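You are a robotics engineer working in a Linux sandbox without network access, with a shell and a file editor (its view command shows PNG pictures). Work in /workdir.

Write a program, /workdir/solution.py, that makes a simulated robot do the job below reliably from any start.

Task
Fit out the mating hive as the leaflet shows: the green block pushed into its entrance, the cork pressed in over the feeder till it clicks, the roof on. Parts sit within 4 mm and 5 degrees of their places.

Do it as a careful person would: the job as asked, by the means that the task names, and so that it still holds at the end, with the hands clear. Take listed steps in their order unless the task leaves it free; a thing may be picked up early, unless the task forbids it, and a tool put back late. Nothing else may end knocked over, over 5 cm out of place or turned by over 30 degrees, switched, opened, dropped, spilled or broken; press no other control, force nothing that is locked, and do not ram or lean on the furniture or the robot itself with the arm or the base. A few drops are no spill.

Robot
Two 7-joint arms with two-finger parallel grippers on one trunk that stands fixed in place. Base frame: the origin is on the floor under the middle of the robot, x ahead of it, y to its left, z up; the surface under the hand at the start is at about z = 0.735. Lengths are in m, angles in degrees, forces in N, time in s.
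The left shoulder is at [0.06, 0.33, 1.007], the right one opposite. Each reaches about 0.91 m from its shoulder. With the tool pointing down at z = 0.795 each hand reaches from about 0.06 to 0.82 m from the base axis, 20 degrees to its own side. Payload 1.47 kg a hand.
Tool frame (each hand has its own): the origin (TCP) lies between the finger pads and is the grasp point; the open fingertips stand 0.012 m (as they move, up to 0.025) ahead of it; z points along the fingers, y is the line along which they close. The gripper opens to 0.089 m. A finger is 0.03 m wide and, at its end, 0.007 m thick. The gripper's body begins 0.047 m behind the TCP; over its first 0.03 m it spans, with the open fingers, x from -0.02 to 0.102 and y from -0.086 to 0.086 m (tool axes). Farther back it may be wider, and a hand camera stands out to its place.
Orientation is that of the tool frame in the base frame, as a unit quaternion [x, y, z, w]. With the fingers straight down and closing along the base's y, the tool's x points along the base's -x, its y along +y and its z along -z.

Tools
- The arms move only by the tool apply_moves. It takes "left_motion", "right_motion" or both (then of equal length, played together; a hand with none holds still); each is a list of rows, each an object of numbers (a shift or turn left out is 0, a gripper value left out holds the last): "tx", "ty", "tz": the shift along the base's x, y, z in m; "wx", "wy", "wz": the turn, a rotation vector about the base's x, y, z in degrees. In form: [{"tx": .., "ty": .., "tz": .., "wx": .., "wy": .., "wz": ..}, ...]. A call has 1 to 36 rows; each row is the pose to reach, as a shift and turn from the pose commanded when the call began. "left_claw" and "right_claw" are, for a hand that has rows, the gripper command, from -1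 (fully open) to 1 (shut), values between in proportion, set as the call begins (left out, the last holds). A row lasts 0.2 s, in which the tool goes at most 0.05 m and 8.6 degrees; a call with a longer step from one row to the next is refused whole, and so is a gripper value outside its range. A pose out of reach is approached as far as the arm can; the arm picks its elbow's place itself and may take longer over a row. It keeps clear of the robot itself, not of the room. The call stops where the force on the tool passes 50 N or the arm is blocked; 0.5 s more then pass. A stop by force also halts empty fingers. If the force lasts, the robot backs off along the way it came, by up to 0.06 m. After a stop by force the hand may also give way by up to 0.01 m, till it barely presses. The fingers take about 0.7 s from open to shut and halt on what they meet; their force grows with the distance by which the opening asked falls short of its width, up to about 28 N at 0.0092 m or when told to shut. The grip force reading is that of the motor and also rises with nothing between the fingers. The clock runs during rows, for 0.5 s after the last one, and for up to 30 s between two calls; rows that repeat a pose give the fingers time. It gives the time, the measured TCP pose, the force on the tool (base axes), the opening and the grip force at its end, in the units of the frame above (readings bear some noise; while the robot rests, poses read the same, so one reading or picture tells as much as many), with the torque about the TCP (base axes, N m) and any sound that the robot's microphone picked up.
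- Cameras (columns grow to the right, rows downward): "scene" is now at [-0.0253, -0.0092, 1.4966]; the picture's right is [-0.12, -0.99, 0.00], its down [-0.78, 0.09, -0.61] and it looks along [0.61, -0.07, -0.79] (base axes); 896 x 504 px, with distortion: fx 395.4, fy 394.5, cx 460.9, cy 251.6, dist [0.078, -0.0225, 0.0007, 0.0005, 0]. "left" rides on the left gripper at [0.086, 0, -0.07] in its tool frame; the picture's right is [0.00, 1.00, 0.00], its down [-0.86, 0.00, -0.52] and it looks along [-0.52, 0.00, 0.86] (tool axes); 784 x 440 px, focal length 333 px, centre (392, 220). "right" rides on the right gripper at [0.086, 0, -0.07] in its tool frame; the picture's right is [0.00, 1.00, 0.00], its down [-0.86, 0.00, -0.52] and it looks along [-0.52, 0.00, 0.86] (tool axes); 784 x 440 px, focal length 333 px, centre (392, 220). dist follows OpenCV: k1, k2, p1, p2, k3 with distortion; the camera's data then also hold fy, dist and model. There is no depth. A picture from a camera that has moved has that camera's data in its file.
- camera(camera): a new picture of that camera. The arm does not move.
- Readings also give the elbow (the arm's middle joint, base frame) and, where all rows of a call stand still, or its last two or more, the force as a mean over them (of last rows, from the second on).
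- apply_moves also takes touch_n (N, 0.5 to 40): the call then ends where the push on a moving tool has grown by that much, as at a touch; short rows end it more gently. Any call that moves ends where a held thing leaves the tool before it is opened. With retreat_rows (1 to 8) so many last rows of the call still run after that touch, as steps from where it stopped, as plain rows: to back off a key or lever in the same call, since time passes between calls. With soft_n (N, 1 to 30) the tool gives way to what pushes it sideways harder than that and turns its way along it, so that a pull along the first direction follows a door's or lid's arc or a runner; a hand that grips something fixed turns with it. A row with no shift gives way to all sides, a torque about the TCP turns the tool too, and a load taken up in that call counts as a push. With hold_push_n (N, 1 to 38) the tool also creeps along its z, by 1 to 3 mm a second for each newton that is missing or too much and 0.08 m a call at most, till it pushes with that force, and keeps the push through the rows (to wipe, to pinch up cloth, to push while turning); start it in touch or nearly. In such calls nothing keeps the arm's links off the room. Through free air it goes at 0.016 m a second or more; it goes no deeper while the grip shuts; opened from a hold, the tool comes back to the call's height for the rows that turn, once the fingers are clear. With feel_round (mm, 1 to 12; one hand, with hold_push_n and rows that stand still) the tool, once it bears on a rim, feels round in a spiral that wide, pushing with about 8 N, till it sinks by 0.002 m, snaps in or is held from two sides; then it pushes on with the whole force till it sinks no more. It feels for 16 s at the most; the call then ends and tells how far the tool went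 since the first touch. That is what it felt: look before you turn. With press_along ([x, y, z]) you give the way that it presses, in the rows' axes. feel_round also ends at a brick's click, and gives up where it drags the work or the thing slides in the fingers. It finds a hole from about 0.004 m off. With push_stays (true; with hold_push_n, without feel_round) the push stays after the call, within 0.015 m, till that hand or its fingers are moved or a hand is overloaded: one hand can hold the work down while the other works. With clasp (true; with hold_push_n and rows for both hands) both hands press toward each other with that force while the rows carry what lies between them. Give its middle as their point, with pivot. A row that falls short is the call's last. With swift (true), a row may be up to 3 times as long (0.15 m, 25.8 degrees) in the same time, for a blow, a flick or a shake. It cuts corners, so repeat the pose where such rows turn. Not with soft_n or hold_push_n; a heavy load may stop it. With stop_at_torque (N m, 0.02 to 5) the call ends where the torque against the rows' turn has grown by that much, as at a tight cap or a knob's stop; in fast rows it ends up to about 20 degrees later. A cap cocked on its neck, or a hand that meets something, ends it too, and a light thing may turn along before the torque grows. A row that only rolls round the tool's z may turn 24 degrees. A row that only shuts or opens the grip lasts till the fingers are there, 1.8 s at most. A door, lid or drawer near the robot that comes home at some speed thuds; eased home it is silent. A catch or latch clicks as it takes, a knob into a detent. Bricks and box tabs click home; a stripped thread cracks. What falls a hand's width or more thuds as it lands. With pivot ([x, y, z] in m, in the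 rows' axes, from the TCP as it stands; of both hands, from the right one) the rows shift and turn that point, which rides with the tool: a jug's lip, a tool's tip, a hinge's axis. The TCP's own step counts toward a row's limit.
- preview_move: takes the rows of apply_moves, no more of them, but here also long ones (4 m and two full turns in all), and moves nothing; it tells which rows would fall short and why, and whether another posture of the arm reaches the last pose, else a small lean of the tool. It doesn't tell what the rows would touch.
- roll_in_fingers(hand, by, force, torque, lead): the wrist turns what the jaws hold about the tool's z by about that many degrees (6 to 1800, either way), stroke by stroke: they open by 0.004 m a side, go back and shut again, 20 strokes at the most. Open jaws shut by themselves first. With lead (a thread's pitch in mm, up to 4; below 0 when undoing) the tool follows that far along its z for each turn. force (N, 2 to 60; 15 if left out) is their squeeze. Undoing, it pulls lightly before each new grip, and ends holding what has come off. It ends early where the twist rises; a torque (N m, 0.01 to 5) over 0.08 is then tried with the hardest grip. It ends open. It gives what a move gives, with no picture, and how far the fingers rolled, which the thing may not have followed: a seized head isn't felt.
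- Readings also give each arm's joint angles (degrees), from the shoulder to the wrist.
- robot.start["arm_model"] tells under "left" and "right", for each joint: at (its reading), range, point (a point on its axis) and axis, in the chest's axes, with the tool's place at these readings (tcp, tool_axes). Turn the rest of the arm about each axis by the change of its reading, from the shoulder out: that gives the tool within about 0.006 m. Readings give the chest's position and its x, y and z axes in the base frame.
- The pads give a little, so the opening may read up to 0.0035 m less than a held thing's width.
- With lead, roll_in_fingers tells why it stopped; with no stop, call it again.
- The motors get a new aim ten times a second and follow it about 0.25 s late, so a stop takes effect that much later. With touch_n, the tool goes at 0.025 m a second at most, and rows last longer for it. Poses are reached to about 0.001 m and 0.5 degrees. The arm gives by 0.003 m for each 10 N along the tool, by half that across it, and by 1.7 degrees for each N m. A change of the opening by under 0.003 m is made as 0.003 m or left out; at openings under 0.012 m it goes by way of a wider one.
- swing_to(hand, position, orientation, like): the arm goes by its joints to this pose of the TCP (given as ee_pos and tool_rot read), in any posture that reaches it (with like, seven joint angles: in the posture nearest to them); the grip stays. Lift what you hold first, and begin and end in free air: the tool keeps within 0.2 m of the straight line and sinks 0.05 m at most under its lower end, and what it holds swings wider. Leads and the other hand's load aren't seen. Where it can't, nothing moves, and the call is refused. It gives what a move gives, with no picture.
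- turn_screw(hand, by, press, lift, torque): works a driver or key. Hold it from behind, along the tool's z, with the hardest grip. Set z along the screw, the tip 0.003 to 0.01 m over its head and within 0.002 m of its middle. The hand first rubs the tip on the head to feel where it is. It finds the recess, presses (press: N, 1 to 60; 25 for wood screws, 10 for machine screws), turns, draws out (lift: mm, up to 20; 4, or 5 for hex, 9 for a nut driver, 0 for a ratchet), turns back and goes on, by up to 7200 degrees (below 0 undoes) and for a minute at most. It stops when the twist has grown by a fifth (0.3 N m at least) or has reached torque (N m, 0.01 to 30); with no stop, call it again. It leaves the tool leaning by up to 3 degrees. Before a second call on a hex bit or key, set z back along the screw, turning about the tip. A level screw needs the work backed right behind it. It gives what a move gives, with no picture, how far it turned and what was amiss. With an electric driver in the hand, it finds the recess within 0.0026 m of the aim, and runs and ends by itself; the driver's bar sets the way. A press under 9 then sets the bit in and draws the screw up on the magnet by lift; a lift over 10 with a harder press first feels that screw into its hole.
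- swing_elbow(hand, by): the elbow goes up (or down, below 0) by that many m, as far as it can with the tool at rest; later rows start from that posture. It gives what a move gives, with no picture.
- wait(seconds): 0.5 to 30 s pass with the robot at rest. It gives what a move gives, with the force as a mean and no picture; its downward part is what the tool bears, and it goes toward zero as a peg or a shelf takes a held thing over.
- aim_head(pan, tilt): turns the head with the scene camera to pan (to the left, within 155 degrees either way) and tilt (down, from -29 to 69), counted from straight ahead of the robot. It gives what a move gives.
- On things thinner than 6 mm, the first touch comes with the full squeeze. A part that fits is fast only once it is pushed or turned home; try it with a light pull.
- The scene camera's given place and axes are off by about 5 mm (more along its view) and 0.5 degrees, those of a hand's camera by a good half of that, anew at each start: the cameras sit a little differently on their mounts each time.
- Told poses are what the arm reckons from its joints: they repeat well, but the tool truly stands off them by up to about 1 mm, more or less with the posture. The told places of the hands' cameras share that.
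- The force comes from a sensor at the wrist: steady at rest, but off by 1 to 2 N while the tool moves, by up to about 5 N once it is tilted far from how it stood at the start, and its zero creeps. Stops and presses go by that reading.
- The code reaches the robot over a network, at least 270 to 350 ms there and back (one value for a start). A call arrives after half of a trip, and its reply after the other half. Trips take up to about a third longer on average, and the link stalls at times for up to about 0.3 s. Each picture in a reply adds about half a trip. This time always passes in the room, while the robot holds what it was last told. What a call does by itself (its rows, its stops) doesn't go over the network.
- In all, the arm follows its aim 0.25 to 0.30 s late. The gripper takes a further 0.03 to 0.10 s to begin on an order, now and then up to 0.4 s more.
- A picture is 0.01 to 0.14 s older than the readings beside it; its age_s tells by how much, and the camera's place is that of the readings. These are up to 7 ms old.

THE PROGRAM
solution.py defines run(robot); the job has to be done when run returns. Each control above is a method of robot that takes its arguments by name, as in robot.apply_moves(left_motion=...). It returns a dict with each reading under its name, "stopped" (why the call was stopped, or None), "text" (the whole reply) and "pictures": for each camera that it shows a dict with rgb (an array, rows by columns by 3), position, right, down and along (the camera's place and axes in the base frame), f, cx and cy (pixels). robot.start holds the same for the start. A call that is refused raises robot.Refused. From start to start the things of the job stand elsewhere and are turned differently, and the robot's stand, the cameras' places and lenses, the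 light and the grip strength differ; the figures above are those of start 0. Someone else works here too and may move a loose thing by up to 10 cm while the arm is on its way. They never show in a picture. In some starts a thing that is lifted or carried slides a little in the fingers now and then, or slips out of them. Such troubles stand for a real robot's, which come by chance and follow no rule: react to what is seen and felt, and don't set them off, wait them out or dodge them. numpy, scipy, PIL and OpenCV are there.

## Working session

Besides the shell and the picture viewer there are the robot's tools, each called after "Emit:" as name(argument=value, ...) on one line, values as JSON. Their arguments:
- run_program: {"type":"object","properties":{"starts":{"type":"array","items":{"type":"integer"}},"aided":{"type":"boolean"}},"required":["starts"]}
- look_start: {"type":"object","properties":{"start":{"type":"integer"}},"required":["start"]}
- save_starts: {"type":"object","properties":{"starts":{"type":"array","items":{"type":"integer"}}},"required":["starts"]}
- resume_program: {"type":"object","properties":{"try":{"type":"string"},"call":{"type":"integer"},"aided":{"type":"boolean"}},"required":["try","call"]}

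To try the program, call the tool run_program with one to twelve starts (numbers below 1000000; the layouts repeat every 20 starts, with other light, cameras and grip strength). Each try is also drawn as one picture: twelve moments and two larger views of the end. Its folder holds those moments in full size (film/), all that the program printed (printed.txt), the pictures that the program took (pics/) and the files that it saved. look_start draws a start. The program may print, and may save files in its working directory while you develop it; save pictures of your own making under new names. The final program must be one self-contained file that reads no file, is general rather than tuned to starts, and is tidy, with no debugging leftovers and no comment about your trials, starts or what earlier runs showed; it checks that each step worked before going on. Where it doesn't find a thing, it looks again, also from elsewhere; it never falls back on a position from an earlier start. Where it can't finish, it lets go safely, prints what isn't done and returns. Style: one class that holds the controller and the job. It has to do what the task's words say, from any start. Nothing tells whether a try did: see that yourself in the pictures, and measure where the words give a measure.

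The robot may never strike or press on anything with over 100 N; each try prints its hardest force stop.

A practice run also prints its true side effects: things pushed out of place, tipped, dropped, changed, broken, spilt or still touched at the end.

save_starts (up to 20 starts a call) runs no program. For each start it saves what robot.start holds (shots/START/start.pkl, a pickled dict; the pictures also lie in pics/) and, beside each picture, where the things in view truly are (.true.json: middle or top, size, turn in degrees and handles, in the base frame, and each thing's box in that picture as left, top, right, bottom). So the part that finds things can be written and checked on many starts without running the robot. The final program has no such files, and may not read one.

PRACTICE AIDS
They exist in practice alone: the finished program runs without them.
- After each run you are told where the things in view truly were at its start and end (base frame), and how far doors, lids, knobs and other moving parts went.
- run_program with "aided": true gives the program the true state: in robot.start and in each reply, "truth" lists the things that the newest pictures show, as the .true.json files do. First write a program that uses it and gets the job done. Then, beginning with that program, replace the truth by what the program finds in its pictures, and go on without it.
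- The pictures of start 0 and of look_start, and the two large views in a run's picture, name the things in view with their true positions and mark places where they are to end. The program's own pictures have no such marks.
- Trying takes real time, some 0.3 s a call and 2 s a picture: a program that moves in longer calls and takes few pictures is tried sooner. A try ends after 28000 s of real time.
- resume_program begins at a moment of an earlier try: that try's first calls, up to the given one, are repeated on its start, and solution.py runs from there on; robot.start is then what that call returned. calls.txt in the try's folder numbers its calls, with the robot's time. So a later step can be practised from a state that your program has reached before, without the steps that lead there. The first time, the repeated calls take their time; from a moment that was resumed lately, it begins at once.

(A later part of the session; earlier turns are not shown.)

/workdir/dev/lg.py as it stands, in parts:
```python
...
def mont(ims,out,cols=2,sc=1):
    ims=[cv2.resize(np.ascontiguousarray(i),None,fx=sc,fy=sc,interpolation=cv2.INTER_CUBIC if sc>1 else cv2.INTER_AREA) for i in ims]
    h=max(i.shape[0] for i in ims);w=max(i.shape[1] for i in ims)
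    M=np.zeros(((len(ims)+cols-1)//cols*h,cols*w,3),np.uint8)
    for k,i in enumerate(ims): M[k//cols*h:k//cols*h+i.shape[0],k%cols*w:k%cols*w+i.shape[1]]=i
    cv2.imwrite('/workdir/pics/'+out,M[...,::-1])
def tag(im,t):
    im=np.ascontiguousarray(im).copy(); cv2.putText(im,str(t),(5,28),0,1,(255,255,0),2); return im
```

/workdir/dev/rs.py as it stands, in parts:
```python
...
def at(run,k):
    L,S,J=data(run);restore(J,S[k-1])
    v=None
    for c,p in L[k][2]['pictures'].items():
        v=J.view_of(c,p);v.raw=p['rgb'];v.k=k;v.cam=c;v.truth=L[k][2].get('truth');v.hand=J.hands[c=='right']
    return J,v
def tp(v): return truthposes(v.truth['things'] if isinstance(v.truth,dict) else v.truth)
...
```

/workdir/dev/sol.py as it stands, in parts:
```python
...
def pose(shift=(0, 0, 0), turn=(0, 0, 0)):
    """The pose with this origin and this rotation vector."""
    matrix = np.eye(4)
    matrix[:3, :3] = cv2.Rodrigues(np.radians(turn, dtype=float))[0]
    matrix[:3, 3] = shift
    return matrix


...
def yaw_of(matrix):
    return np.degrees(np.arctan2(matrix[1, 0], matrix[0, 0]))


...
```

```bash
cd /workdir/dev; cat rec.py rs.py lg.py st.py calls.py snap.py t3.py
```

```text
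import pickle as _pk, time as _tm, traceback as _tb
_out=open('dev.txt','w')
def say(*a):
    print(*a,file=_out,flush=True)
class Rec:
    """dev only: logs every call and reply"""
    def __init__(s,robot):
        s._r=robot; s.start=robot.start; s.Refused=robot.Refused; s.log=[('start',{},s._slim(robot.start))]; s.job=None; s.snaps={}; s.truth=robot.start.get('truth'); s.t=0
    def _slim(s,o):
        d=dict(o); d['pictures']={c:{k:(v if k!='rgb' else cv2.imencode('.png',v)[1]) for k,v in p.items()} for c,p in o.get('pictures',{}).items()}
        return d
    def snap(s):
        J=s.job
        if J: s.snaps[len(s.log)-1]=_pk.dumps(dict(things={n:{k:(v.name if k=='base' and v else v) for k,v in vars(t).items() if k not in('shape','grips','turns','solids')} for n,t in J.things.items()},
            hands=[{k:(v.name if k=='holds' and v else v) for k,v in vars(h).items()} for h in J.hands],
            rest={k:v for k,v in vars(J).items() if k not in('robot','things','hands','hive','rack','leaflet','parts','reply') and not callable(v)}))
    def __getattr__(s,n):
        f=getattr(s._r,n)
        def g(**kw):
            s.snap()
            try: o=f(**kw)
            except s.Refused as e:
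                say('   REFUSED',len(s.log),n,str(e)[:150])
                s.log.append((n,kw,{'refused':str(e),'pictures':{}})); raise
            if o.get('truth'): s.truth=o['truth']
            s.t=o.get('time_s',s.t)
            if o.get('heard'): say('   HEARD',len(s.log),o['heard'])
            if o.get('stopped') and 'as much as was asked' not in str(o['stopped']): say('   STOP',len(s.log),str(o['stopped'])[:150])
            s.log.append((n,kw,s._slim(o))); return o
        return g
    def save(s): _pk.dump(s.log,open('log.pkl','wb')); _pk.dump(s.snaps,open('snaps.pkl','wb'))
def restore(J,blob):
    import base64,zlib
    d=_pk.loads(zlib.decompress(base64.b64decode(blob)) if blob[:1]!=b'\x80' else blob)
    for n,t in d['things'].items():
        vars(J.things[n]).update(t)
        if t['base']: J.things[n].base=J.things[t['base']]
    for h,v in zip(J.hands,d['hands']):
        vars(h).update(v); h.holds=J.things[h.holds] if h.holds else None
    vars(J).update(d['rest'])
_NAMES={'hive':'hive box','excluder':'queen excluder','feeder':'feeder tub','block':'entrance block','board':'crown board','roof':'hive roof','cork':'cork','leaflet':'hive leaflet','frame':'wax frame'}
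def versus(R,t):
    """error of a believed pose against the truth"""
    if t.pose is None: return 'None'
    if not R.truth: return ''
    T=R.truth['things'] if isinstance(R.truth,dict) else R.truth
    T=[x for x in T if x['name']==_NAMES.get(t.name.split()[0])]
    if not T: return 'no truth'
    c=carried(t.pose,t.shape.middle)
    x=min(T,key=lambda x:norm(np.array(x['centre'])*1000-c));d=c-np.array(x['centre'])*1000
    m=360/len(t.turns)
    return 'err %.1f %.1f %.1f yaw %.1f tilt %s'%(*d,(yaw_of(t.pose)-x['yaw']+m/2)%m-m/2,x['tilt'])
def six(T): return '[%.1f %.1f %.1f | %.1f %.1f %.1f]'%(*T[:3,3],*turn_of(T))
# replay from snapshots: at(run,k) -> job state just before call k's picture is used, and the view
from lg import *
from tr import *
import pickle
np.set_printoptions(suppress=True,linewidth=200,precision=2)
_c={}
class Fake:
    def __init__(s,d): s.start=d
def restore(J,blob):
    d=pickle.loads(blob)
    for n,t in d['things'].items():
        vars(J.things[n]).update(t)
        if t['base']: J.things[n].base=J.things[t['base']]
    for h,v in zip(J.hands,d['hands']):
        vars(h).update(v); h.holds=J.things[h.holds] if h.holds else None
    vars(J).update(d['rest'])
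def data(run):
    if run not in _c:
        L=load(run);_c.clear();_c[run]=(L,pickle.load(open(folder(run)+'/snaps.pkl','rb')),HiveFitter(Fake(L[0][2])))
    return _c[run]
def at(run,k):
    L,S,J=data(run);restore(J,S[k-1])
    v=None
    for c,p in L[k][2]['pictures'].items():
        v=J.view_of(c,p);v.raw=p['rgb'];v.k=k;v.cam=c;v.truth=L[k][2].get('truth');v.hand=J.hands[c=='right']
    return J,v
def tp(v): return truthposes(v.truth['things'] if isinstance(v.truth,dict) else v.truth)
def overlay(v,items,c=None,half=110,sc=3,found=False):
    """items: (shape,pose,hiders); crop round world point c"""
    u=v.size/2 if c is None else project(v,carried(inv(v.pose),c))
    w,h=(half,half) if np.isscalar(half) else half
    M=np.array([[sc,0,-(u[0]-w)*sc],[0,sc,-(u[1]-h)*sc]],float)
    im=cv2.warpAffine(v.raw,M,(int(2*w*sc),int(2*h*sc)),flags=cv2.INTER_CUBIC)
    im=np.clip(255*(im/255.)**0.75,0,255).astype(np.uint8)
    for shape,T,hid in items:
        e=expected_edges(v,shape,inv(v.pose)@T,hid)
        for p in e.pixels:
            q=M@np.r_[p,1];cv2.circle(im,(int(round(q[0])),int(round(q[1]))),1,(255,0,0),-1)
    return tag(im,v.k)
import pickle,cv2,numpy as np,glob
from scipy.spatial.transform import Rotation as Rot
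def folder(run):
    a,*b=str(run).split('.')
    return glob.glob(f'/workdir/runs/{int(a):03d}_start'+(b[0] if b else '*'))[0]
def load(run):
    d=folder(run)
    L=pickle.load(open(d+'/log.pkl','rb'))
    for n,kw,o in L:
        for c,p in o['pictures'].items(): p['rgb']=cv2.imdecode(p['rgb'],1)
    return L
def mont(ims,out,cols=2,sc=1):
    ims=[cv2.resize(np.ascontiguousarray(i),None,fx=sc,fy=sc,interpolation=cv2.INTER_CUBIC if sc>1 else cv2.INTER_AREA) for i in ims]
    h=max(i.shape[0] for i in ims);w=max(i.shape[1] for i in ims)
    M=np.zeros(((len(ims)+cols-1)//cols*h,cols*w,3),np.uint8)
    for k,i in enumerate(ims): M[k//cols*h:k//cols*h+i.shape[0],k%cols*w:k%cols*w+i.shape[1]]=i
    cv2.imwrite('/workdir/pics/'+out,M[...,::-1])
def tag(im,t):
    im=np.ascontiguousarray(im).copy(); cv2.putText(im,str(t),(5,28),0,1,(255,255,0),2); return im
# st.py RUN : one line a start with the true end state, plus the setbacks
import sys,glob,re,json
for d in sorted(glob.glob(f'/workdir/runs/{int(sys.argv[1]):03d}_*'),key=lambda d:int(d.split('start')[-1])):
    t=open(d+'/dev.txt').read().splitlines()
    print(d.split('/')[-1],t[-1] if 'END' in t[-1] else 'FAIL '+[l for l in t if l.strip()][-1][:120])
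    for l in t:
        if re.search(r'SETBACK|STOP|REFUSED|SEARCHED|HEARD(?! \d+ snap)|PLAN.*: hive',l): print('    ',l.strip()[:170])
import sys
from lg import *
np.set_printoptions(suppress=True,linewidth=200,precision=1)
L=load(sys.argv[1]);a=int(sys.argv[2]) if len(sys.argv)>2 else 0;b=int(sys.argv[3]) if len(sys.argv)>3 else 9999
for k,(n,kw,o) in enumerate(L):
    if not a<=k<=b: continue
    s=f'{k} {n} '
    side=None
    for key,v in kw.items():
        if key.endswith('_motion'): side=key[:-7]; s+=f'{side[0].upper()}x{len(v)} {np.array(list(v[-1].values()))*[1e3,1e3,1e3,1,1,1]} '
        elif key=='hand': side=v
        else: s+=f'{key}={np.round(v,2) if not isinstance(v,str) else v} '
    if side and f'{side}_ee_pos' in o:
        s+=f"-> t{o['time_s']} {np.array(o[side+'_ee_pos'])*1e3} F{np.array(o[side+'_contact_force'])} w{o[side+'_grip_width']*1e3:.1f}"
        if len(sys.argv)>4: s+=f" J{np.array(o[side+'_joint angles'])}"
    s+=' '+(o.get('refused') or o.get('text','').split('time_s')[0].strip().replace('\n',' '))[:260] if n!='camera' else ''
    print(s)
import sys,glob,pickle,base64,zlib
from lg import folder
print('SNAP =',base64.b64encode(zlib.compress(pickle.load(open(folder(sys.argv[1])+'/snaps.pkl','rb'))[int(sys.argv[2])])))
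from tr import *
import time,sys
class Fake:
    def __init__(s,d): s.start=d
def job(i):
    d,P=shot(i);J=HiveFitter(Fake(d))
    if 'leaflet' not in P: P['leaflet']=pose((P['rack'][0,3]+235,-150,735),(0,0,-90))
    for k,T in P.items():
        if k[:5] not in('frame','exclu'):J.things[k].pose=T
    J.follow()
    J.ground=ConvexHull(np.vstack([carried(t.pose,t.shape.corners)[:,:2] for t in J.obstacles()]))
    return J
def sim(J):
    line='';t0=time.time()
    for p in J.parts:
        if p.name=='frame 1':J.order_notches()
        for k in range(5):
            try: pl=J.plan(p)
            except Setback as e: line+=p.name+' NONE | ';break
            if pl.thing is J.hive:
                D=pl.spot-J.hive.pose;line+=f'[hive {pl.hand.side[0].upper()} {D[0,3]:.0f},{D[1,3]:.0f},{yaw_of(inv(J.hive.pose)@pl.spot):.0f}] ';J.put(J.hive,pl.spot);continue
            line+=p.name[:2]+p.name[-1]+f' {pl.hand.side[0].upper()}{"*" if pl.spot is not None else ""}{lean(pl.grip.tool):.0f} {pl.cost:.1f}| '
            if pl.spot is None:break
            p.base=pl.base;p.pose=pl.spot;p.place=pl.base and inv(pl.base.pose)@pl.spot
        p.base,p.place=J.hive,p.seats[0];J.follow()
    return line+'%.0fs'%(time.time()-t0)
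if __name__=='__main__':
  for i in map(int,sys.argv[1:]): print(i,sim(job(i)),flush=True)
```

```bash
cd /workdir/dev; export OMP_NUM_THREADS=1 OPENBLAS_NUM_THREADS=1; python3 st.py 14; echo; cat ../runs/014_start8/dev.txt | cut -c1-260; cat tr.py
```

```text
014_start0 FAIL <run_path>.Setback: there is no room to fit the frame 4
     HEARD 61 thud
     STOP 61 stopped in row 4 (right hand): the held thing left the tool; the commanded pose is now the measured one
     !! SETBACK 61 the feeder slipped out of the fingers
     HEARD 79 thud
     STOP 79 stopped in row 7 (right hand): the held thing left the tool; the commanded pose is now the measured one
     !! SETBACK 79 the feeder slipped out of the fingers
     !! SETBACK 172 the rack isn't where it was
     !! SETBACK 181 the rack isn't where it was
     HEARD 189 thud
     STOP 189 stopped in row 7 (left hand): the held thing left the tool; the commanded pose is now the measured one
     !! SETBACK 189 the frame 4 slipped out of the fingers
     !! SETBACK 200 there is no room to fit the frame 4
     !! SETBACK 211 there is no room to fit the frame 4
014_start1 264 t582 END
     14 t30 PLAN block : hive right lean 0 cost 0.2 to [512.7 -190.2 735.0 | -0.1 0.1 -110.7] cpu 14
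014_start2 350 t834 END
     !! SETBACK 162 the frame 3 doesn't sit right
     !! SETBACK 173 there is no room to fit the frame 3
     REFUSED 273 swing_to it found no way there; nothing moved
     !! SETBACK 273 the arm doesn't get there
     !! SETBACK 305 the hive isn't where it was
     !! SETBACK 314 the hive isn't where it was
     !! SETBACK 323 the hive isn't where it was
     !! SETBACK 332 the hive isn't where it was
014_start3 252 t571 END
014_start4 237 t531 END
014_start6 FAIL <run_path>.Setback: there is no room to fit the frame 1
     STOP 96 stopped in row 5 (right hand): the held thing left the tool; the commanded pose is now the measured one
     !! SETBACK 96 the frame 1 slipped out of the fingers
     !! SETBACK 127 there is no room to fit the frame 1
     !! SETBACK 158 there is no room to fit the frame 1
     !! SETBACK 189 there is no room to fit the frame 1
     !! SETBACK 220 there is no room to fit the frame 1
014_start8 FAIL <run_path>.Setback: the feeder can't be set down there
     !! SETBACK 64 the feeder can't be set down there
     !! SETBACK 77 the feeder can't be set down there
     !! SETBACK 89 the feeder can't be set down there
     !! SETBACK 102 the feeder can't be set down there
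     !! SETBACK 114 the feeder can't be set down there
014_start14 FAIL <run_path>.Setback: the excluder doesn't go into its place
     !! SETBACK 50 the excluder doesn't sit right
     !! SETBACK 107 the excluder doesn't go into its place
     !! SETBACK 150 the excluder doesn't go into its place
     !! SETBACK 193 the excluder doesn't go into its place
     !! SETBACK 242 the excluder doesn't go into its place
014_start15 FAIL <run_path>.Setback: the hand met something on its way down
     !! SETBACK 33 the fingers missed the block
     !! SETBACK 71 the hand met something on its way down
     !! SETBACK 83 the hand met something on its way down
     !! SETBACK 95 the hand met something on its way down
     !! SETBACK 107 the hand met something on its way down
014_start16 327 t754 END
     14 t28 PLAN block : hive right lean 0 cost 0.2 to [576.1 -185.2 735.3 | 0.1 0.1 152.5] cpu 15
     !! SETBACK 30 the fingers met something on their way to the block
     !! SETBACK 47 the fingers met something on their way to the block
     83 t230 obs hive moved 55.0 0.4 SEARCHED err 0.8 0.4 -0.3 yaw 0.0 tilt 0
     !! SETBACK 83 the block can't be lined up
     97 t265 PLAN block : hive right lean 0 cost 0.2 to [580.4 -182.6 735.5 | 0.1 0.1 153.1] cpu 10
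     !! SETBACK 144 the excluder doesn't sit right

14 t29 survey cpu 28 hive err -1.2 -0.3 0.5 yaw -0.1 tilt 0; rack no truth; leaflet err 0.7 -4.0 -0.4 yaw 0.3 tilt 0; block err -1.8 -0.0 -0.1 yaw 0.2 tilt 0; feeder err -1.3 -0.8 0.0 yaw 0.3 tilt 0; board err -1.3 0.0 0.5 yaw 0.1 tilt 0; cork err -1.1 -1.0 -0
14 t29 PLAN block : block left lean 12 cost 4.8  cpu 1
   17 t65 obs block moved 1.7 0.1 sh 0.84 col 0.92 n 122 err -0.1 0.3 -0.1 yaw 0.2 tilt 0
   20 t77 took w57.9 [ 0.1  0.4 -0.1]
   23 t84 held [-0.6 -0.3 -0.1 | 0.1 0.3 0.0] 0.73/64 0.91/80 w57.9 err -0.4 -0.3 -0.4 yaw -0.0 tilt 0
   23 t84 obs hive moved 1.1 0.2 sh 0.90 col 0.95 n 596 err -0.8 -0.2 -0.6 yaw -0.3 tilt 0
   26 t91 held [0.1 0.1 0.4 | -0.0 -0.1 -0.0] 0.50/44 0.74/65 w57.9 err -1.1 -0.3 -0.9 yaw -0.0 tilt 0
   29 t99 let go at [-35.3 -71.0 11.8 | -0.0 -0.0 -0.1] [-1.7  0.9  0.7]
   34 t105 inspect [-35.0 -70.5 11.8 | -0.0 -0.0 0.1] err -1.2 -0.4 -0.7 yaw -0.3 tilt 0 | hive err -1.3 -0.4 -0.7 yaw -0.4 tilt 0
34 t105 PLAN excluder : excluder right lean 0 cost 0.4  cpu 0
   38 t119 obs excluder moved 5.6 0.2 sh 0.77 col 0.80 n 164 err 4.2 -0.4 0.6 yaw 0.2 tilt 0
   41 t126 took w3.8 [ 0.2 -0.1  0.1]
   44 t130 held [-4.6 0.1 -0.3 | -0.1 -0.2 -0.0] 0.00/0 1.00/6 w3.8 err -1.0 -0.9 -0.3 yaw -0.3 tilt 0
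   44 t130 obs hive moved 1.5 0.2 sh 0.85 col 0.90 n 819 err -0.4 -0.8 0.3 yaw -0.2 tilt 0
   48 t143 let go at [44.4 0.6 114.1 | 0.0 0.3 -0.0] [ 0.  -0.1  0. ]
   53 t149 inspect [44.1 0.8 114.3 | 0.1 0.3 -0.2] err -0.5 -0.3 0.2 yaw -0.4 tilt 0 | hive err -0.2 -0.7 0.4 yaw -0.2 tilt 0
53 t149 PLAN feeder : feeder left lean 0 cost 1.8 to [350.7 26.8 735.0 | 0.0 0.0 180.0] cpu 0
   56 t159 obs feeder moved 1.6 0.1 sh 0.89 col 0.86 n 280 err 0.1 -1.0 -0.5 yaw 0.4 tilt 0
   59 t166 took w9.9 [0.5 0.4 0.2]
   62 t172 held [-0.3 0.0 0.4 | 0.2 -0.3 0.2] 0.93/115 0.93/115 w9.9 err -0.2 0.5 -0.9 yaw -0.2 tilt 0
!! SETBACK 64 the feeder can't be set down there
71 t192 survey cpu 2 hive err -0.7 -0.9 0.8 yaw -0.1 tilt 0; rack no truth; leaflet err 0.7 -4.0 -0.4 yaw 0.3 tilt 0; feeder err 0.8 0.0 5.6 yaw -0.3 tilt 0; board err -0.9 -0.3 0.5 yaw 0.1 tilt 0; cork err -0.5 -1.2 -0.0 yaw -1.2 tilt 0; roof err -0.1 -1.2 0.
71 t192 PLAN feeder : feeder left lean 0 cost 1.4 to [350.7 26.8 735.0 | 0.0 0.0 180.0] cpu 0
   74 t201 held [-0.1 0.0 5.7 | 0.1 -0.3 -0.0] 0.25/31 0.73/91 w9.9 err -0.5 0.2 -1.2 yaw -0.2 tilt 0
!! SETBACK 77 the feeder can't be set down there
84 t221 survey cpu 2 hive err -0.7 -1.0 1.0 yaw -0.1 tilt 0; rack no truth; leaflet err 0.7 -4.0 -0.4 yaw 0.3 tilt 0; feeder err -0.3 0.1 -1.1 yaw -0.4 tilt 1; board err -0.8 -0.3 0.4 yaw 0.0 tilt 0; cork err -0.5 -1.3 -0.0 yaw -3.0 tilt 0; roof err -0.2 -1.2 
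84 t221 PLAN feeder : feeder left lean 1 cost 1.4 to [350.7 26.8 735.0 | 0.0 0.0 180.0] cpu 0
   87 t230 held [-0.1 -0.1 0.1 | -0.0 0.0 -0.0] 0.65/81 0.65/81 w9.9 err -0.7 0.3 -0.8 yaw -0.2 tilt 0
!! SETBACK 89 the feeder can't be set down there
96 t250 survey cpu 2 hive err -0.8 -0.8 0.9 yaw -0.2 tilt 0; rack no truth; leaflet err 0.7 -4.0 -0.4 yaw 0.3 tilt 0; feeder err 0.2 0.0 5.8 yaw -0.3 tilt 1; board err -1.0 0.0 0.4 yaw 0.1 tilt 0; cork err -0.5 -0.9 -0.0 yaw -6.0 tilt 0; roof err -0.7 -0.7 0.7
96 t250 PLAN feeder : feeder left lean 1 cost 1.4 to [350.7 26.8 735.0 | 0.0 0.0 180.0] cpu 0
   99 t259 held [0.3 -0.0 6.7 | 0.0 -0.4 0.0] 0.27/33 0.88/108 w9.9 err -0.1 0.4 -1.0 yaw -0.2 tilt 0
!! SETBACK 102 the feeder can't be set down there
109 t280 survey cpu 2 hive err -0.7 -1.1 1.0 yaw -0.2 tilt 0; rack no truth; leaflet err 0.7 -4.0 -0.4 yaw 0.3 tilt 0; feeder err -0.2 -0.0 -0.3 yaw -0.4 tilt 1; board err -1.0 -0.3 0.3 yaw 0.2 tilt 0; cork err -0.5 -1.2 -0.0 yaw -5.9 tilt 0; roof err -0.4 -1.
109 t280 PLAN feeder : feeder left lean 1 cost 1.4 to [350.7 26.8 735.0 | 0.0 0.0 180.0] cpu 0
   112 t289 held [-0.0 -0.1 0.1 | 0.2 -0.1 -0.0] 0.89/110 0.90/111 w9.9 err -0.8 0.4 -1.4 yaw -0.1 tilt 0
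!! SETBACK 114 the feeder can't be set down there
Traceback (most recent call last):
  File "solution.py", line 1452, in run
    J.run(); say(J.n(),'END')
    ~~~~~^^
  File "solution.py", line 1353, in run
    self.install(part)
    ~~~~~~~~~~~~^^^^^^
  File "solution.py", line 1335, in install
    self.carry_out(self.plan(part))
    ~~~~~~~~~~~~~~^^^^^^^^^^^^^^^^^
  File "solution.py", line 1323, in carry_out
    self.set_down(plan.hand, plan.base, plan.spot)
    ~~~~~~~~~~~~~^^^^^^^^^^^^^^^^^^^^^^^^^^^^^^^^^
  File "solution.py", line 1313, in set_down
    raise Setback(f"the {thing.name} can't be set down there")
<run_path>.Setback: the feeder can't be set down there

import json,pickle,numpy as np
from sol import *
def truthposes(things):
    P={};n=0
    for t in things:
        c=np.array(t['centre'])*1000;k=t['name']
        T=pose((c[0],c[1],t['foot_top_z'][0]*1000),(0,0,t['yaw']))
        if k=='hive box':P['hive']=T@shifted(y=20)
        elif k=='wax frame':P[f'frame {n+1}']=T@shifted(z=96);n+=1
        elif k=='queen excluder':P['excluder']=T@shifted(z=103)
        else:P[{'feeder tub':'feeder','entrance block':'block','crown board':'board','hive roof':'roof','cork':'cork','hive leaflet':'leaflet'}.get(k,k)]=T
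    return P
def shot(i):
    T={}
    for c in ['scene','left','right']:
        for t in json.load(open(f'/workdir/shots/{i}/pics/000_{c}.true.json'))['things']: T[(t['name'],tuple(t['centre']))]=t
    P=truthposes(T.values());P['rack']=P['excluder']@shifted(-109,0,-113)
    return pickle.load(open(f'/workdir/shots/{i}/start.pkl','rb')),P
```

View /workdir/start0/pics/000_scene.png

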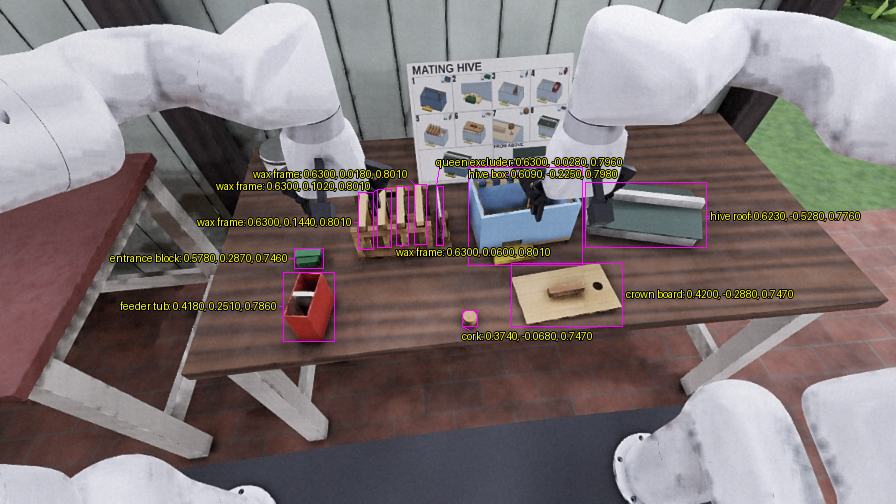

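```bash
cd /workdir/dev; export OMP_NUM_THREADS=1 OPENBLAS_NUM_THREADS=1; python3 calls.py 14.8 58 66; cat > x.py <<'E'
from rs import *
J,v=at('14.8',62)
for t in J.things.values(): print(t.name,t.pose[:3,3],yaw_of(t.pose))
print({k:p[:3,3] for k,p in tp(v).items()})
ims=[tag(v.raw,62)]
J,v=at('14.8',74);ims.append(tag(v.raw,74))
mont(ims,'a.png',2)
E
python3 x.py
```

```text
58 apply_moves touch_n=4.0 Lx14 [  0.    0.  -67.6   0.   -0.   -0. ] -> t165.0 [667.  304.6 837.8] F[0.3 0.4 0.2] w33.9 
59 apply_moves left_claw=1.0 Lx1 [ 0.  0.  0.  0. -0. -0.] -> t166.5 [666.8 304.7 837.5] F[0.5 0.4 0.2] w9.9 
60 apply_moves Lx8 [  0.    0.  142.4   0.   -0.   -0. ] -> t169.0 [667.1 304.1 980.3] F[ 0.4  0.3 -0.6] w9.9 
61 apply_moves Lx12 [-318.5 -277.2   -0.    -0.    -0.1   57.6] -> t172.3 [347.6  27.6 979.8] F[-0.1  0.4 -0.4] w9.9 
62 camera camera=left 
63 apply_moves Lx1 [-0.   0.2 -0.3 -0.2 -0.3  0.2] -> t174.0 [348.5  27.9 979.9] F[ 0.4  0.5 -0.5] w9.9 
64 apply_moves touch_n=3 Lx30 [   0.     0.  -145.5    0.    -0.     0. ] -> t180.2 [348.9  27.2 861.2] F[0.2 0.4 0.7] w9.9 
65 apply_moves Lx6 [  0.    0.  117.9   0.   -0.    0. ] -> t183.1 [348.4  26.4 978.1] F[ 0.4  0.4 -0.2] w9.9 
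66 apply_moves Lx9 [ 50.1 303.2   0.3   0.2   0.4  -0.2] -> t185.8 [398.4 330.2 978.5] F[ 0.6  0.1 -0.4] w9.9 
hive [ 539.61 -100.93  735.41] -82.15052263271892
rack [528.5  180.93 735.04] -89.98089963689877
leaflet [ 775.49 -244.07  735.06] -90.70281791799249
block [464.95 -75.95 747.15] -82.06910561504772
excluder [ 546.39 -144.53  849.7 ] -82.36830470020436
feeder [349.2   27.16 877.52] -179.9889792856318
frame 1 [528.5  117.86 849.  ] -89.98089963689877
frame 2 [528.49 159.86 849.03] -89.98089963689877
frame 3 [528.47 201.86 849.06] -89.98089963689877
frame 4 [528.46 243.86 849.09] -89.98089963689877
board [ 324.68 -167.98  735.51] -97.86491764501966
cork [334.86  39.05 734.98] 10.165946419833137
roof [ 480.55 -455.27  735.18] 36.57415886866938
{'hive': array([ 539.81, -100.22,  735.  ]), 'frame 1': array([530., 244., 849.]), 'frame 2': array([530., 202., 849.]), 'frame 3': array([530., 160., 849.]), 'frame 4': array([530., 118., 849.]), 'excluder': array([ 547., -144.,  850.]), 'feeder': array([349.,  27., 877.]), 'block': array([465., -75., 747.]), 'board': array([ 326., -168.,  735.]), 'roof': array([ 481., -454.,  735.]), 'cork': array([336.,  40., 735.])}
```

View /workdir/pics/a.png

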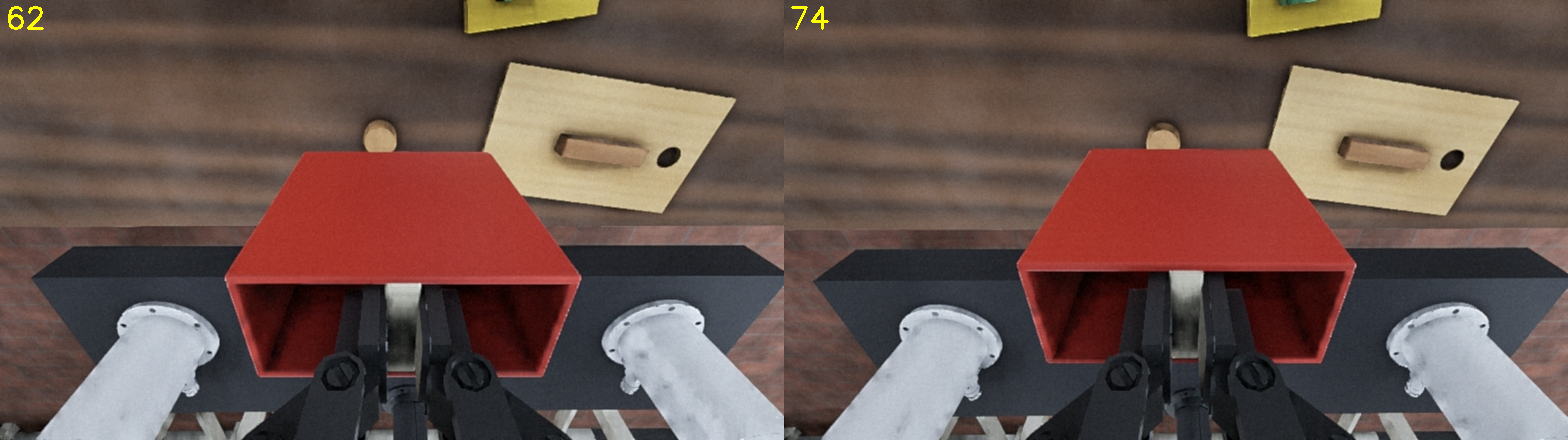

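```bash
cd /workdir/dev; export OMP_NUM_THREADS=1 OPENBLAS_NUM_THREADS=1; head -50 ../runs/014_start14/dev.txt | cut -c1-200; python3 calls.py 14.14 34 52
```

```text
14 t30 survey cpu 27 hive err -1.1 1.0 -0.9 yaw -0.1 tilt 0; rack no truth; leaflet no truth; block err -1.7 1.4 0.0 yaw -0.3 tilt 0; feeder err -1.3 0.0 -0.0 yaw -0.0 tilt 0; board err -0.1 0.6 -0.0 
14 t30 PLAN block : block right lean 30 cost 5.5  cpu 1
   16 t62 obs block moved 1.4 0.2 sh 0.88 col 0.98 n 107 err -0.3 1.0 0.2 yaw -0.1 tilt 0
   19 t73 took w58.0 [0.5 0.1 0.9]
   22 t81 held [1.1 0.2 0.1 | -0.0 0.1 0.0] 0.84/48 0.75/44 w58.0 err -0.4 1.4 0.2 yaw 0.8 tilt 0
   22 t81 obs hive moved 1.6 0.0 sh 0.73 col 0.89 n 528 err -0.1 1.6 0.2 yaw -0.1 tilt 0
   25 t88 held [-0.1 -0.0 -0.2 | 0.0 0.0 -0.0] 0.51/29 0.47/27 w58.0 err 0.1 2.0 0.2 yaw 0.8 tilt 0
   28 t95 let go at [-35.1 -70.6 12.8 | 0.0 -0.0 -0.2] [ 0.7 -0.4 -0.8]
   33 t103 inspect [-35.6 -70.5 12.8 | 0.0 -0.0 0.1] err -0.3 1.4 1.6 yaw -0.1 tilt 0 | hive err 0.4 1.4 0.8 yaw -0.2 tilt 0
33 t103 PLAN excluder : excluder right lean 0 cost 0.4  cpu 0
   35 t108 obs excluder moved 1.8 0.1 sh 0.62 col 0.85 n 132 err -0.4 1.3 0.7 yaw -0.1 tilt 0
   38 t115 took w4.1 [-0.3  0.5  0.4]
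   41 t119 held [0.5 0.2 -0.1 | -0.2 -0.3 0.0] 1.00/6 1.00/6 w4.1 err -0.3 1.0 0.1 yaw -0.0 tilt 0
   41 t119 obs hive moved 0.5 0.0 sh 0.79 col 0.87 n 797 err -0.1 1.5 0.8 yaw -0.2 tilt 0
   45 t131 let go at [45.1 0.1 121.7 | 0.3 -0.1 -179.9] [-0.5 -0.1  0.8]
   50 t137 inspect [44.8 0.1 121.9 | 0.3 -0.2 -180.0] err 0.8 1.0 8.1 yaw -0.2 tilt 0 | hive err 0.5 1.2 0.7 yaw -0.2 tilt 0
!! SETBACK 50 the excluder doesn't sit right
61 t156 survey cpu 3 hive err -0.7 0.7 0.8 yaw -0.2 tilt 0; rack no truth; leaflet no truth; excluder err 1.4 6.9 8.1 yaw 0.1 tilt 0; feeder err -0.4 0.1 -0.0 yaw 0.2 tilt 0; board err -0.4 -0.3 -0.1 
61 t156 PLAN excluder : excluder right lean 0 cost 0.4  cpu 0
   63 t163 obs excluder moved 5.6 0.2 sh 0.81 col 0.98 n 77 err -0.4 1.5 8.1 yaw -0.2 tilt 0
   66 t169 took w4.1 [-0.5 -0.2  0. ]
   69 t172 held [5.4 0.0 0.4 | 0.1 4.2 0.0] 0.00/0 1.00/6 w4.1 err 8.6 0.1 7.2 yaw -0.0 tilt 0
   69 t172 obs hive moved 1.0 0.0 sh 0.76 col 0.85 n 762 err 0.1 1.4 0.5 yaw -0.2 tilt 0
   72 t176 held [4.9 -0.2 -6.7 | 0.1 4.5 -0.2] 0.67/4 1.00/6 w4.1 err 18.9 -1.4 13.3 yaw 0.1 tilt 4
   72 t176 obs hive moved 0.2 0.0 sh 0.79 col 0.90 n 770 err 0.2 1.5 0.6 yaw -0.2 tilt 0
   74 t177 held [-0.0 0.1 0.0 | 0.0 0.0 -0.0] 0.67/4 0.67/4 w4.1 err 19.3 -2.2 12.2 yaw 0.7 tilt 9
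   74 t177 obs hive moved 0.3 0.0 sh 0.81 col 0.91 n 677 err 0.1 1.3 0.4 yaw -0.1 tilt 0
   80 t184 held [0.1 0.0 -0.1 | -0.0 -0.1 -0.1] 0.67/4 0.50/3 w4.1 err 19.4 -2.4 12.3 yaw 0.8 tilt 9
   80 t184 obs hive moved 0.2 0.0 sh 0.80 col 0.90 n 667 err -0.0 1.3 0.3 yaw -0.2 tilt 0
   86 t191 held [0.1 0.0 -0.2 | -0.1 -0.1 -0.0] 0.67/4 0.67/4 w4.1 err 20.1 -2.4 12.4 yaw 0.8 tilt 9
   86 t191 obs hive moved 0.0 0.0 sh 0.82 col 0.90 n 682 err -0.0 1.3 0.4 yaw -0.1 tilt 0
   92 t198 held [0.1 0.0 -0.1 | 0.0 -0.1 -0.0] 0.67/4 0.50/3 w4.1 err 19.7 -2.4 12.3 yaw -0.2 tilt 9
   92 t198 obs hive moved 0.4 0.0 sh 0.77 col 0.88 n 647 err -0.3 1.6 0.5 yaw -0.2 tilt 0
   98 t205 held [0.0 0.0 -0.2 | 0.0 -0.1 0.0] 0.67/4 0.67/4 w4.1 err 20.2 -2.3 11.8 yaw -0.2 tilt 9
   98 t205 obs hive moved 0.1 0.0 sh 0.78 col 0.90 n 657 err -0.2 1.6 0.5 yaw -0.1 tilt 0
   104 t212 held [0.0 0.0 -0.0 | -0.0 -0.0 -0.0] 0.67/4 0.67/4 w4.1 err 19.5 -2.3 12.3 yaw -0.2 tilt 9
   104 t212 obs hive moved 0.0 0.0 sh 0.79 col 0.87 n 666 err -0.2 1.6 0.5 yaw -0.1 tilt 0
!! SETBACK 107 the excluder doesn't go into its place
114 t226 survey cpu 1 hive err 0.3 1.1 0.3 yaw -0.2 tilt 0; rack no truth; leaflet err -1.1 0.5 -0.5 yaw -0.2 tilt 0; excluder err 18.3 1.5 15.0 yaw 0.3 tilt 1; feeder err -0.3 0.1 -0.1 yaw 0.0 tilt 0
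114 t226 PLAN excluder : excluder right lean 8 cost 0.2  cpu 0
   117 t232 held [0.2 0.0 -0.2 | 0.1 -0.1 -0.0] 0.67/4 0.33/2 w4.1 err 20.0 -2.1 12.2 yaw 0.8 tilt 9
   117 t232 obs hive moved 0.5 0.0 sh 0.80 col 0.90 n 671 err -0.1 1.1 0.6 yaw -0.2 tilt 0
   123 t239 held [0.0 0.0 -0.1 | -0.0 -0.1 -0.0] 0.50/3 0.33/2 w4.1 err 20.2 -2.3 12.2 yaw -0.1 tilt 10
   123 t239 obs hive moved 0.3 0.0 sh 0.78 col 0.88 n 658 err -0.1 1.2 0.3 yaw -0.1 tilt 0
   129 t246 held [0.0 -0.0 -0.0 | 0.0 -0.0 -0.0] 0.67/4 0.33/2 w4.1 err 20.6 -2.4 12.6 yaw 0.9 tilt 10
   129 t246 obs hive moved 0.3 0.0 sh 0.78 col 0.88 n 658 err -0.2 1.1 0.5 yaw -0.1 tilt 0
   135 t253 held [-0.0 0.0 -0.1 | -0.0 -0.0 0.0] 0.67/4 0.33/2 w4.1 err 19.9 -2.1 12.7 yaw -0.1 tilt 10
   135 t253 obs hive moved 0.4 0.0 sh 0.80 col 0.88 n 674 err -0.3 1.4 0.3 yaw -0.1 tilt 0
   141 t260 held [0.0 0.0 -0.1 | -0.0 -0.1 -0.0] 0.50/3 0.33/2 w4.1 err 20.0 -2.3 12.8 yaw -0.1 tilt 10
   141 t260 obs hive moved 0.2 0.0 sh 0.77 col 0.89 n 650 err -0.2 1.3 0.3 yaw -0.1 tilt 0
34 apply_moves right_claw=-1.0 Rx13 [-29.5 301.2   6.  -15.7  15.7 -89.2] -> t107.9 [527.5  72.4 910.6] F[-0.6  0.4  0.1] w88.7 
35 camera camera=right 
36 apply_moves right_claw=0.5 Rx4 [ 1.4  0.6 -5.5 -0.  -0.   0.1] -> t110.2 [529.6  72.7 904.7] F[-0.1  0.3  0. ] w21.6 
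37 apply_moves touch_n=4.0 Rx11 [  0.    0.  -54.6  -0.    0.   -0. ] -> t113.2 [529.2  72.9 849.9] F[-0.5  0.5  0.1] w21.6 
38 apply_moves right_claw=1.0 Rx1 [ 0.  0.  0. -0.  0. -0.] -> t114.7 [529.2  73.  850.4] F[-0.3  0.5  0.4] w4.1 
39 apply_moves Rx7 [  0.    0.  132.1  -0.    0.   -0. ] -> t117.0 [528.7  72.6 981.6] F[-0.2 -0.1 -0.5] w4.1 
40 apply_moves Rx6 [ -28.  -210.    -0.2    0.     0.4  -10.2] -> t119.0 [ 500.6 -138.1  981.5] F[-0.6  0.2 -0.4] w4.1 
41 camera camera=right 
42 apply_moves Rx1 [-0.7 -0.6 -0.2  0.1 -0.3  0. ] -> t120.9 [ 500.4 -138.6  982. ] F[-0.5  0.2 -0.4] w4.1 
43 apply_moves Rx1 [ 0.   0.   0.1  0.   0.  -0. ] -> t122.0 [ 500.7 -138.4  982.2] F[-0.5  0.3 -0.4] w4.1 
44 apply_moves touch_n=3.5 Rx36 [   0.    0. -124.    0.    0.   -0.] -> t130.0 [ 500.8 -137.9  859.4] F[0.  0.1 1.7] w4.1 
45 apply_moves touch_n=3.5 Rx3 [  0.    0.  -10.3   0.    0.   -0. ] -> t131.2 [ 500.5 -138.   859.4] F[-0.5 -0.1  0.8] w4.1 
46 apply_moves right_claw=0.8 Rx1 [ 0.  0.  0.  0.  0. -0.] -> t132.8 [ 500.6 -138.   859.4] F[-0.5  0.   0.5] w8.0 
47 apply_moves Rx3 [ 0.  0. 30.  0.  0. -0.] -> t134.2 [ 500.2 -138.2  889.4] F[-0.3  0.1  0.1] w8.0 
48 apply_moves Rx1 [ 0.   0.  15.3  0.   0.  -0. ] -> t135.2 [ 500.3 -138.1  904.5] F[-0.6  0.2 -0.4] w8.0 
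49 apply_moves right_claw=-1.0 Rx4 [-0.3 -0.  24.8  0.2 -0.1  0.1] -> t137.0 [ 500.  -138.3  929.3] F[-0.2  0.1  0.3] w88.4 
50 camera camera=right 
51 apply_moves right_claw=-1.0 Rx13 [-170.8 -392.9  150.2   -0.3    0.    10.1] -> t141.4 [ 329.2 -531.1 1080. ] F[-0.1  0.4  0.1] w88.4 
52 camera camera=scene 
```

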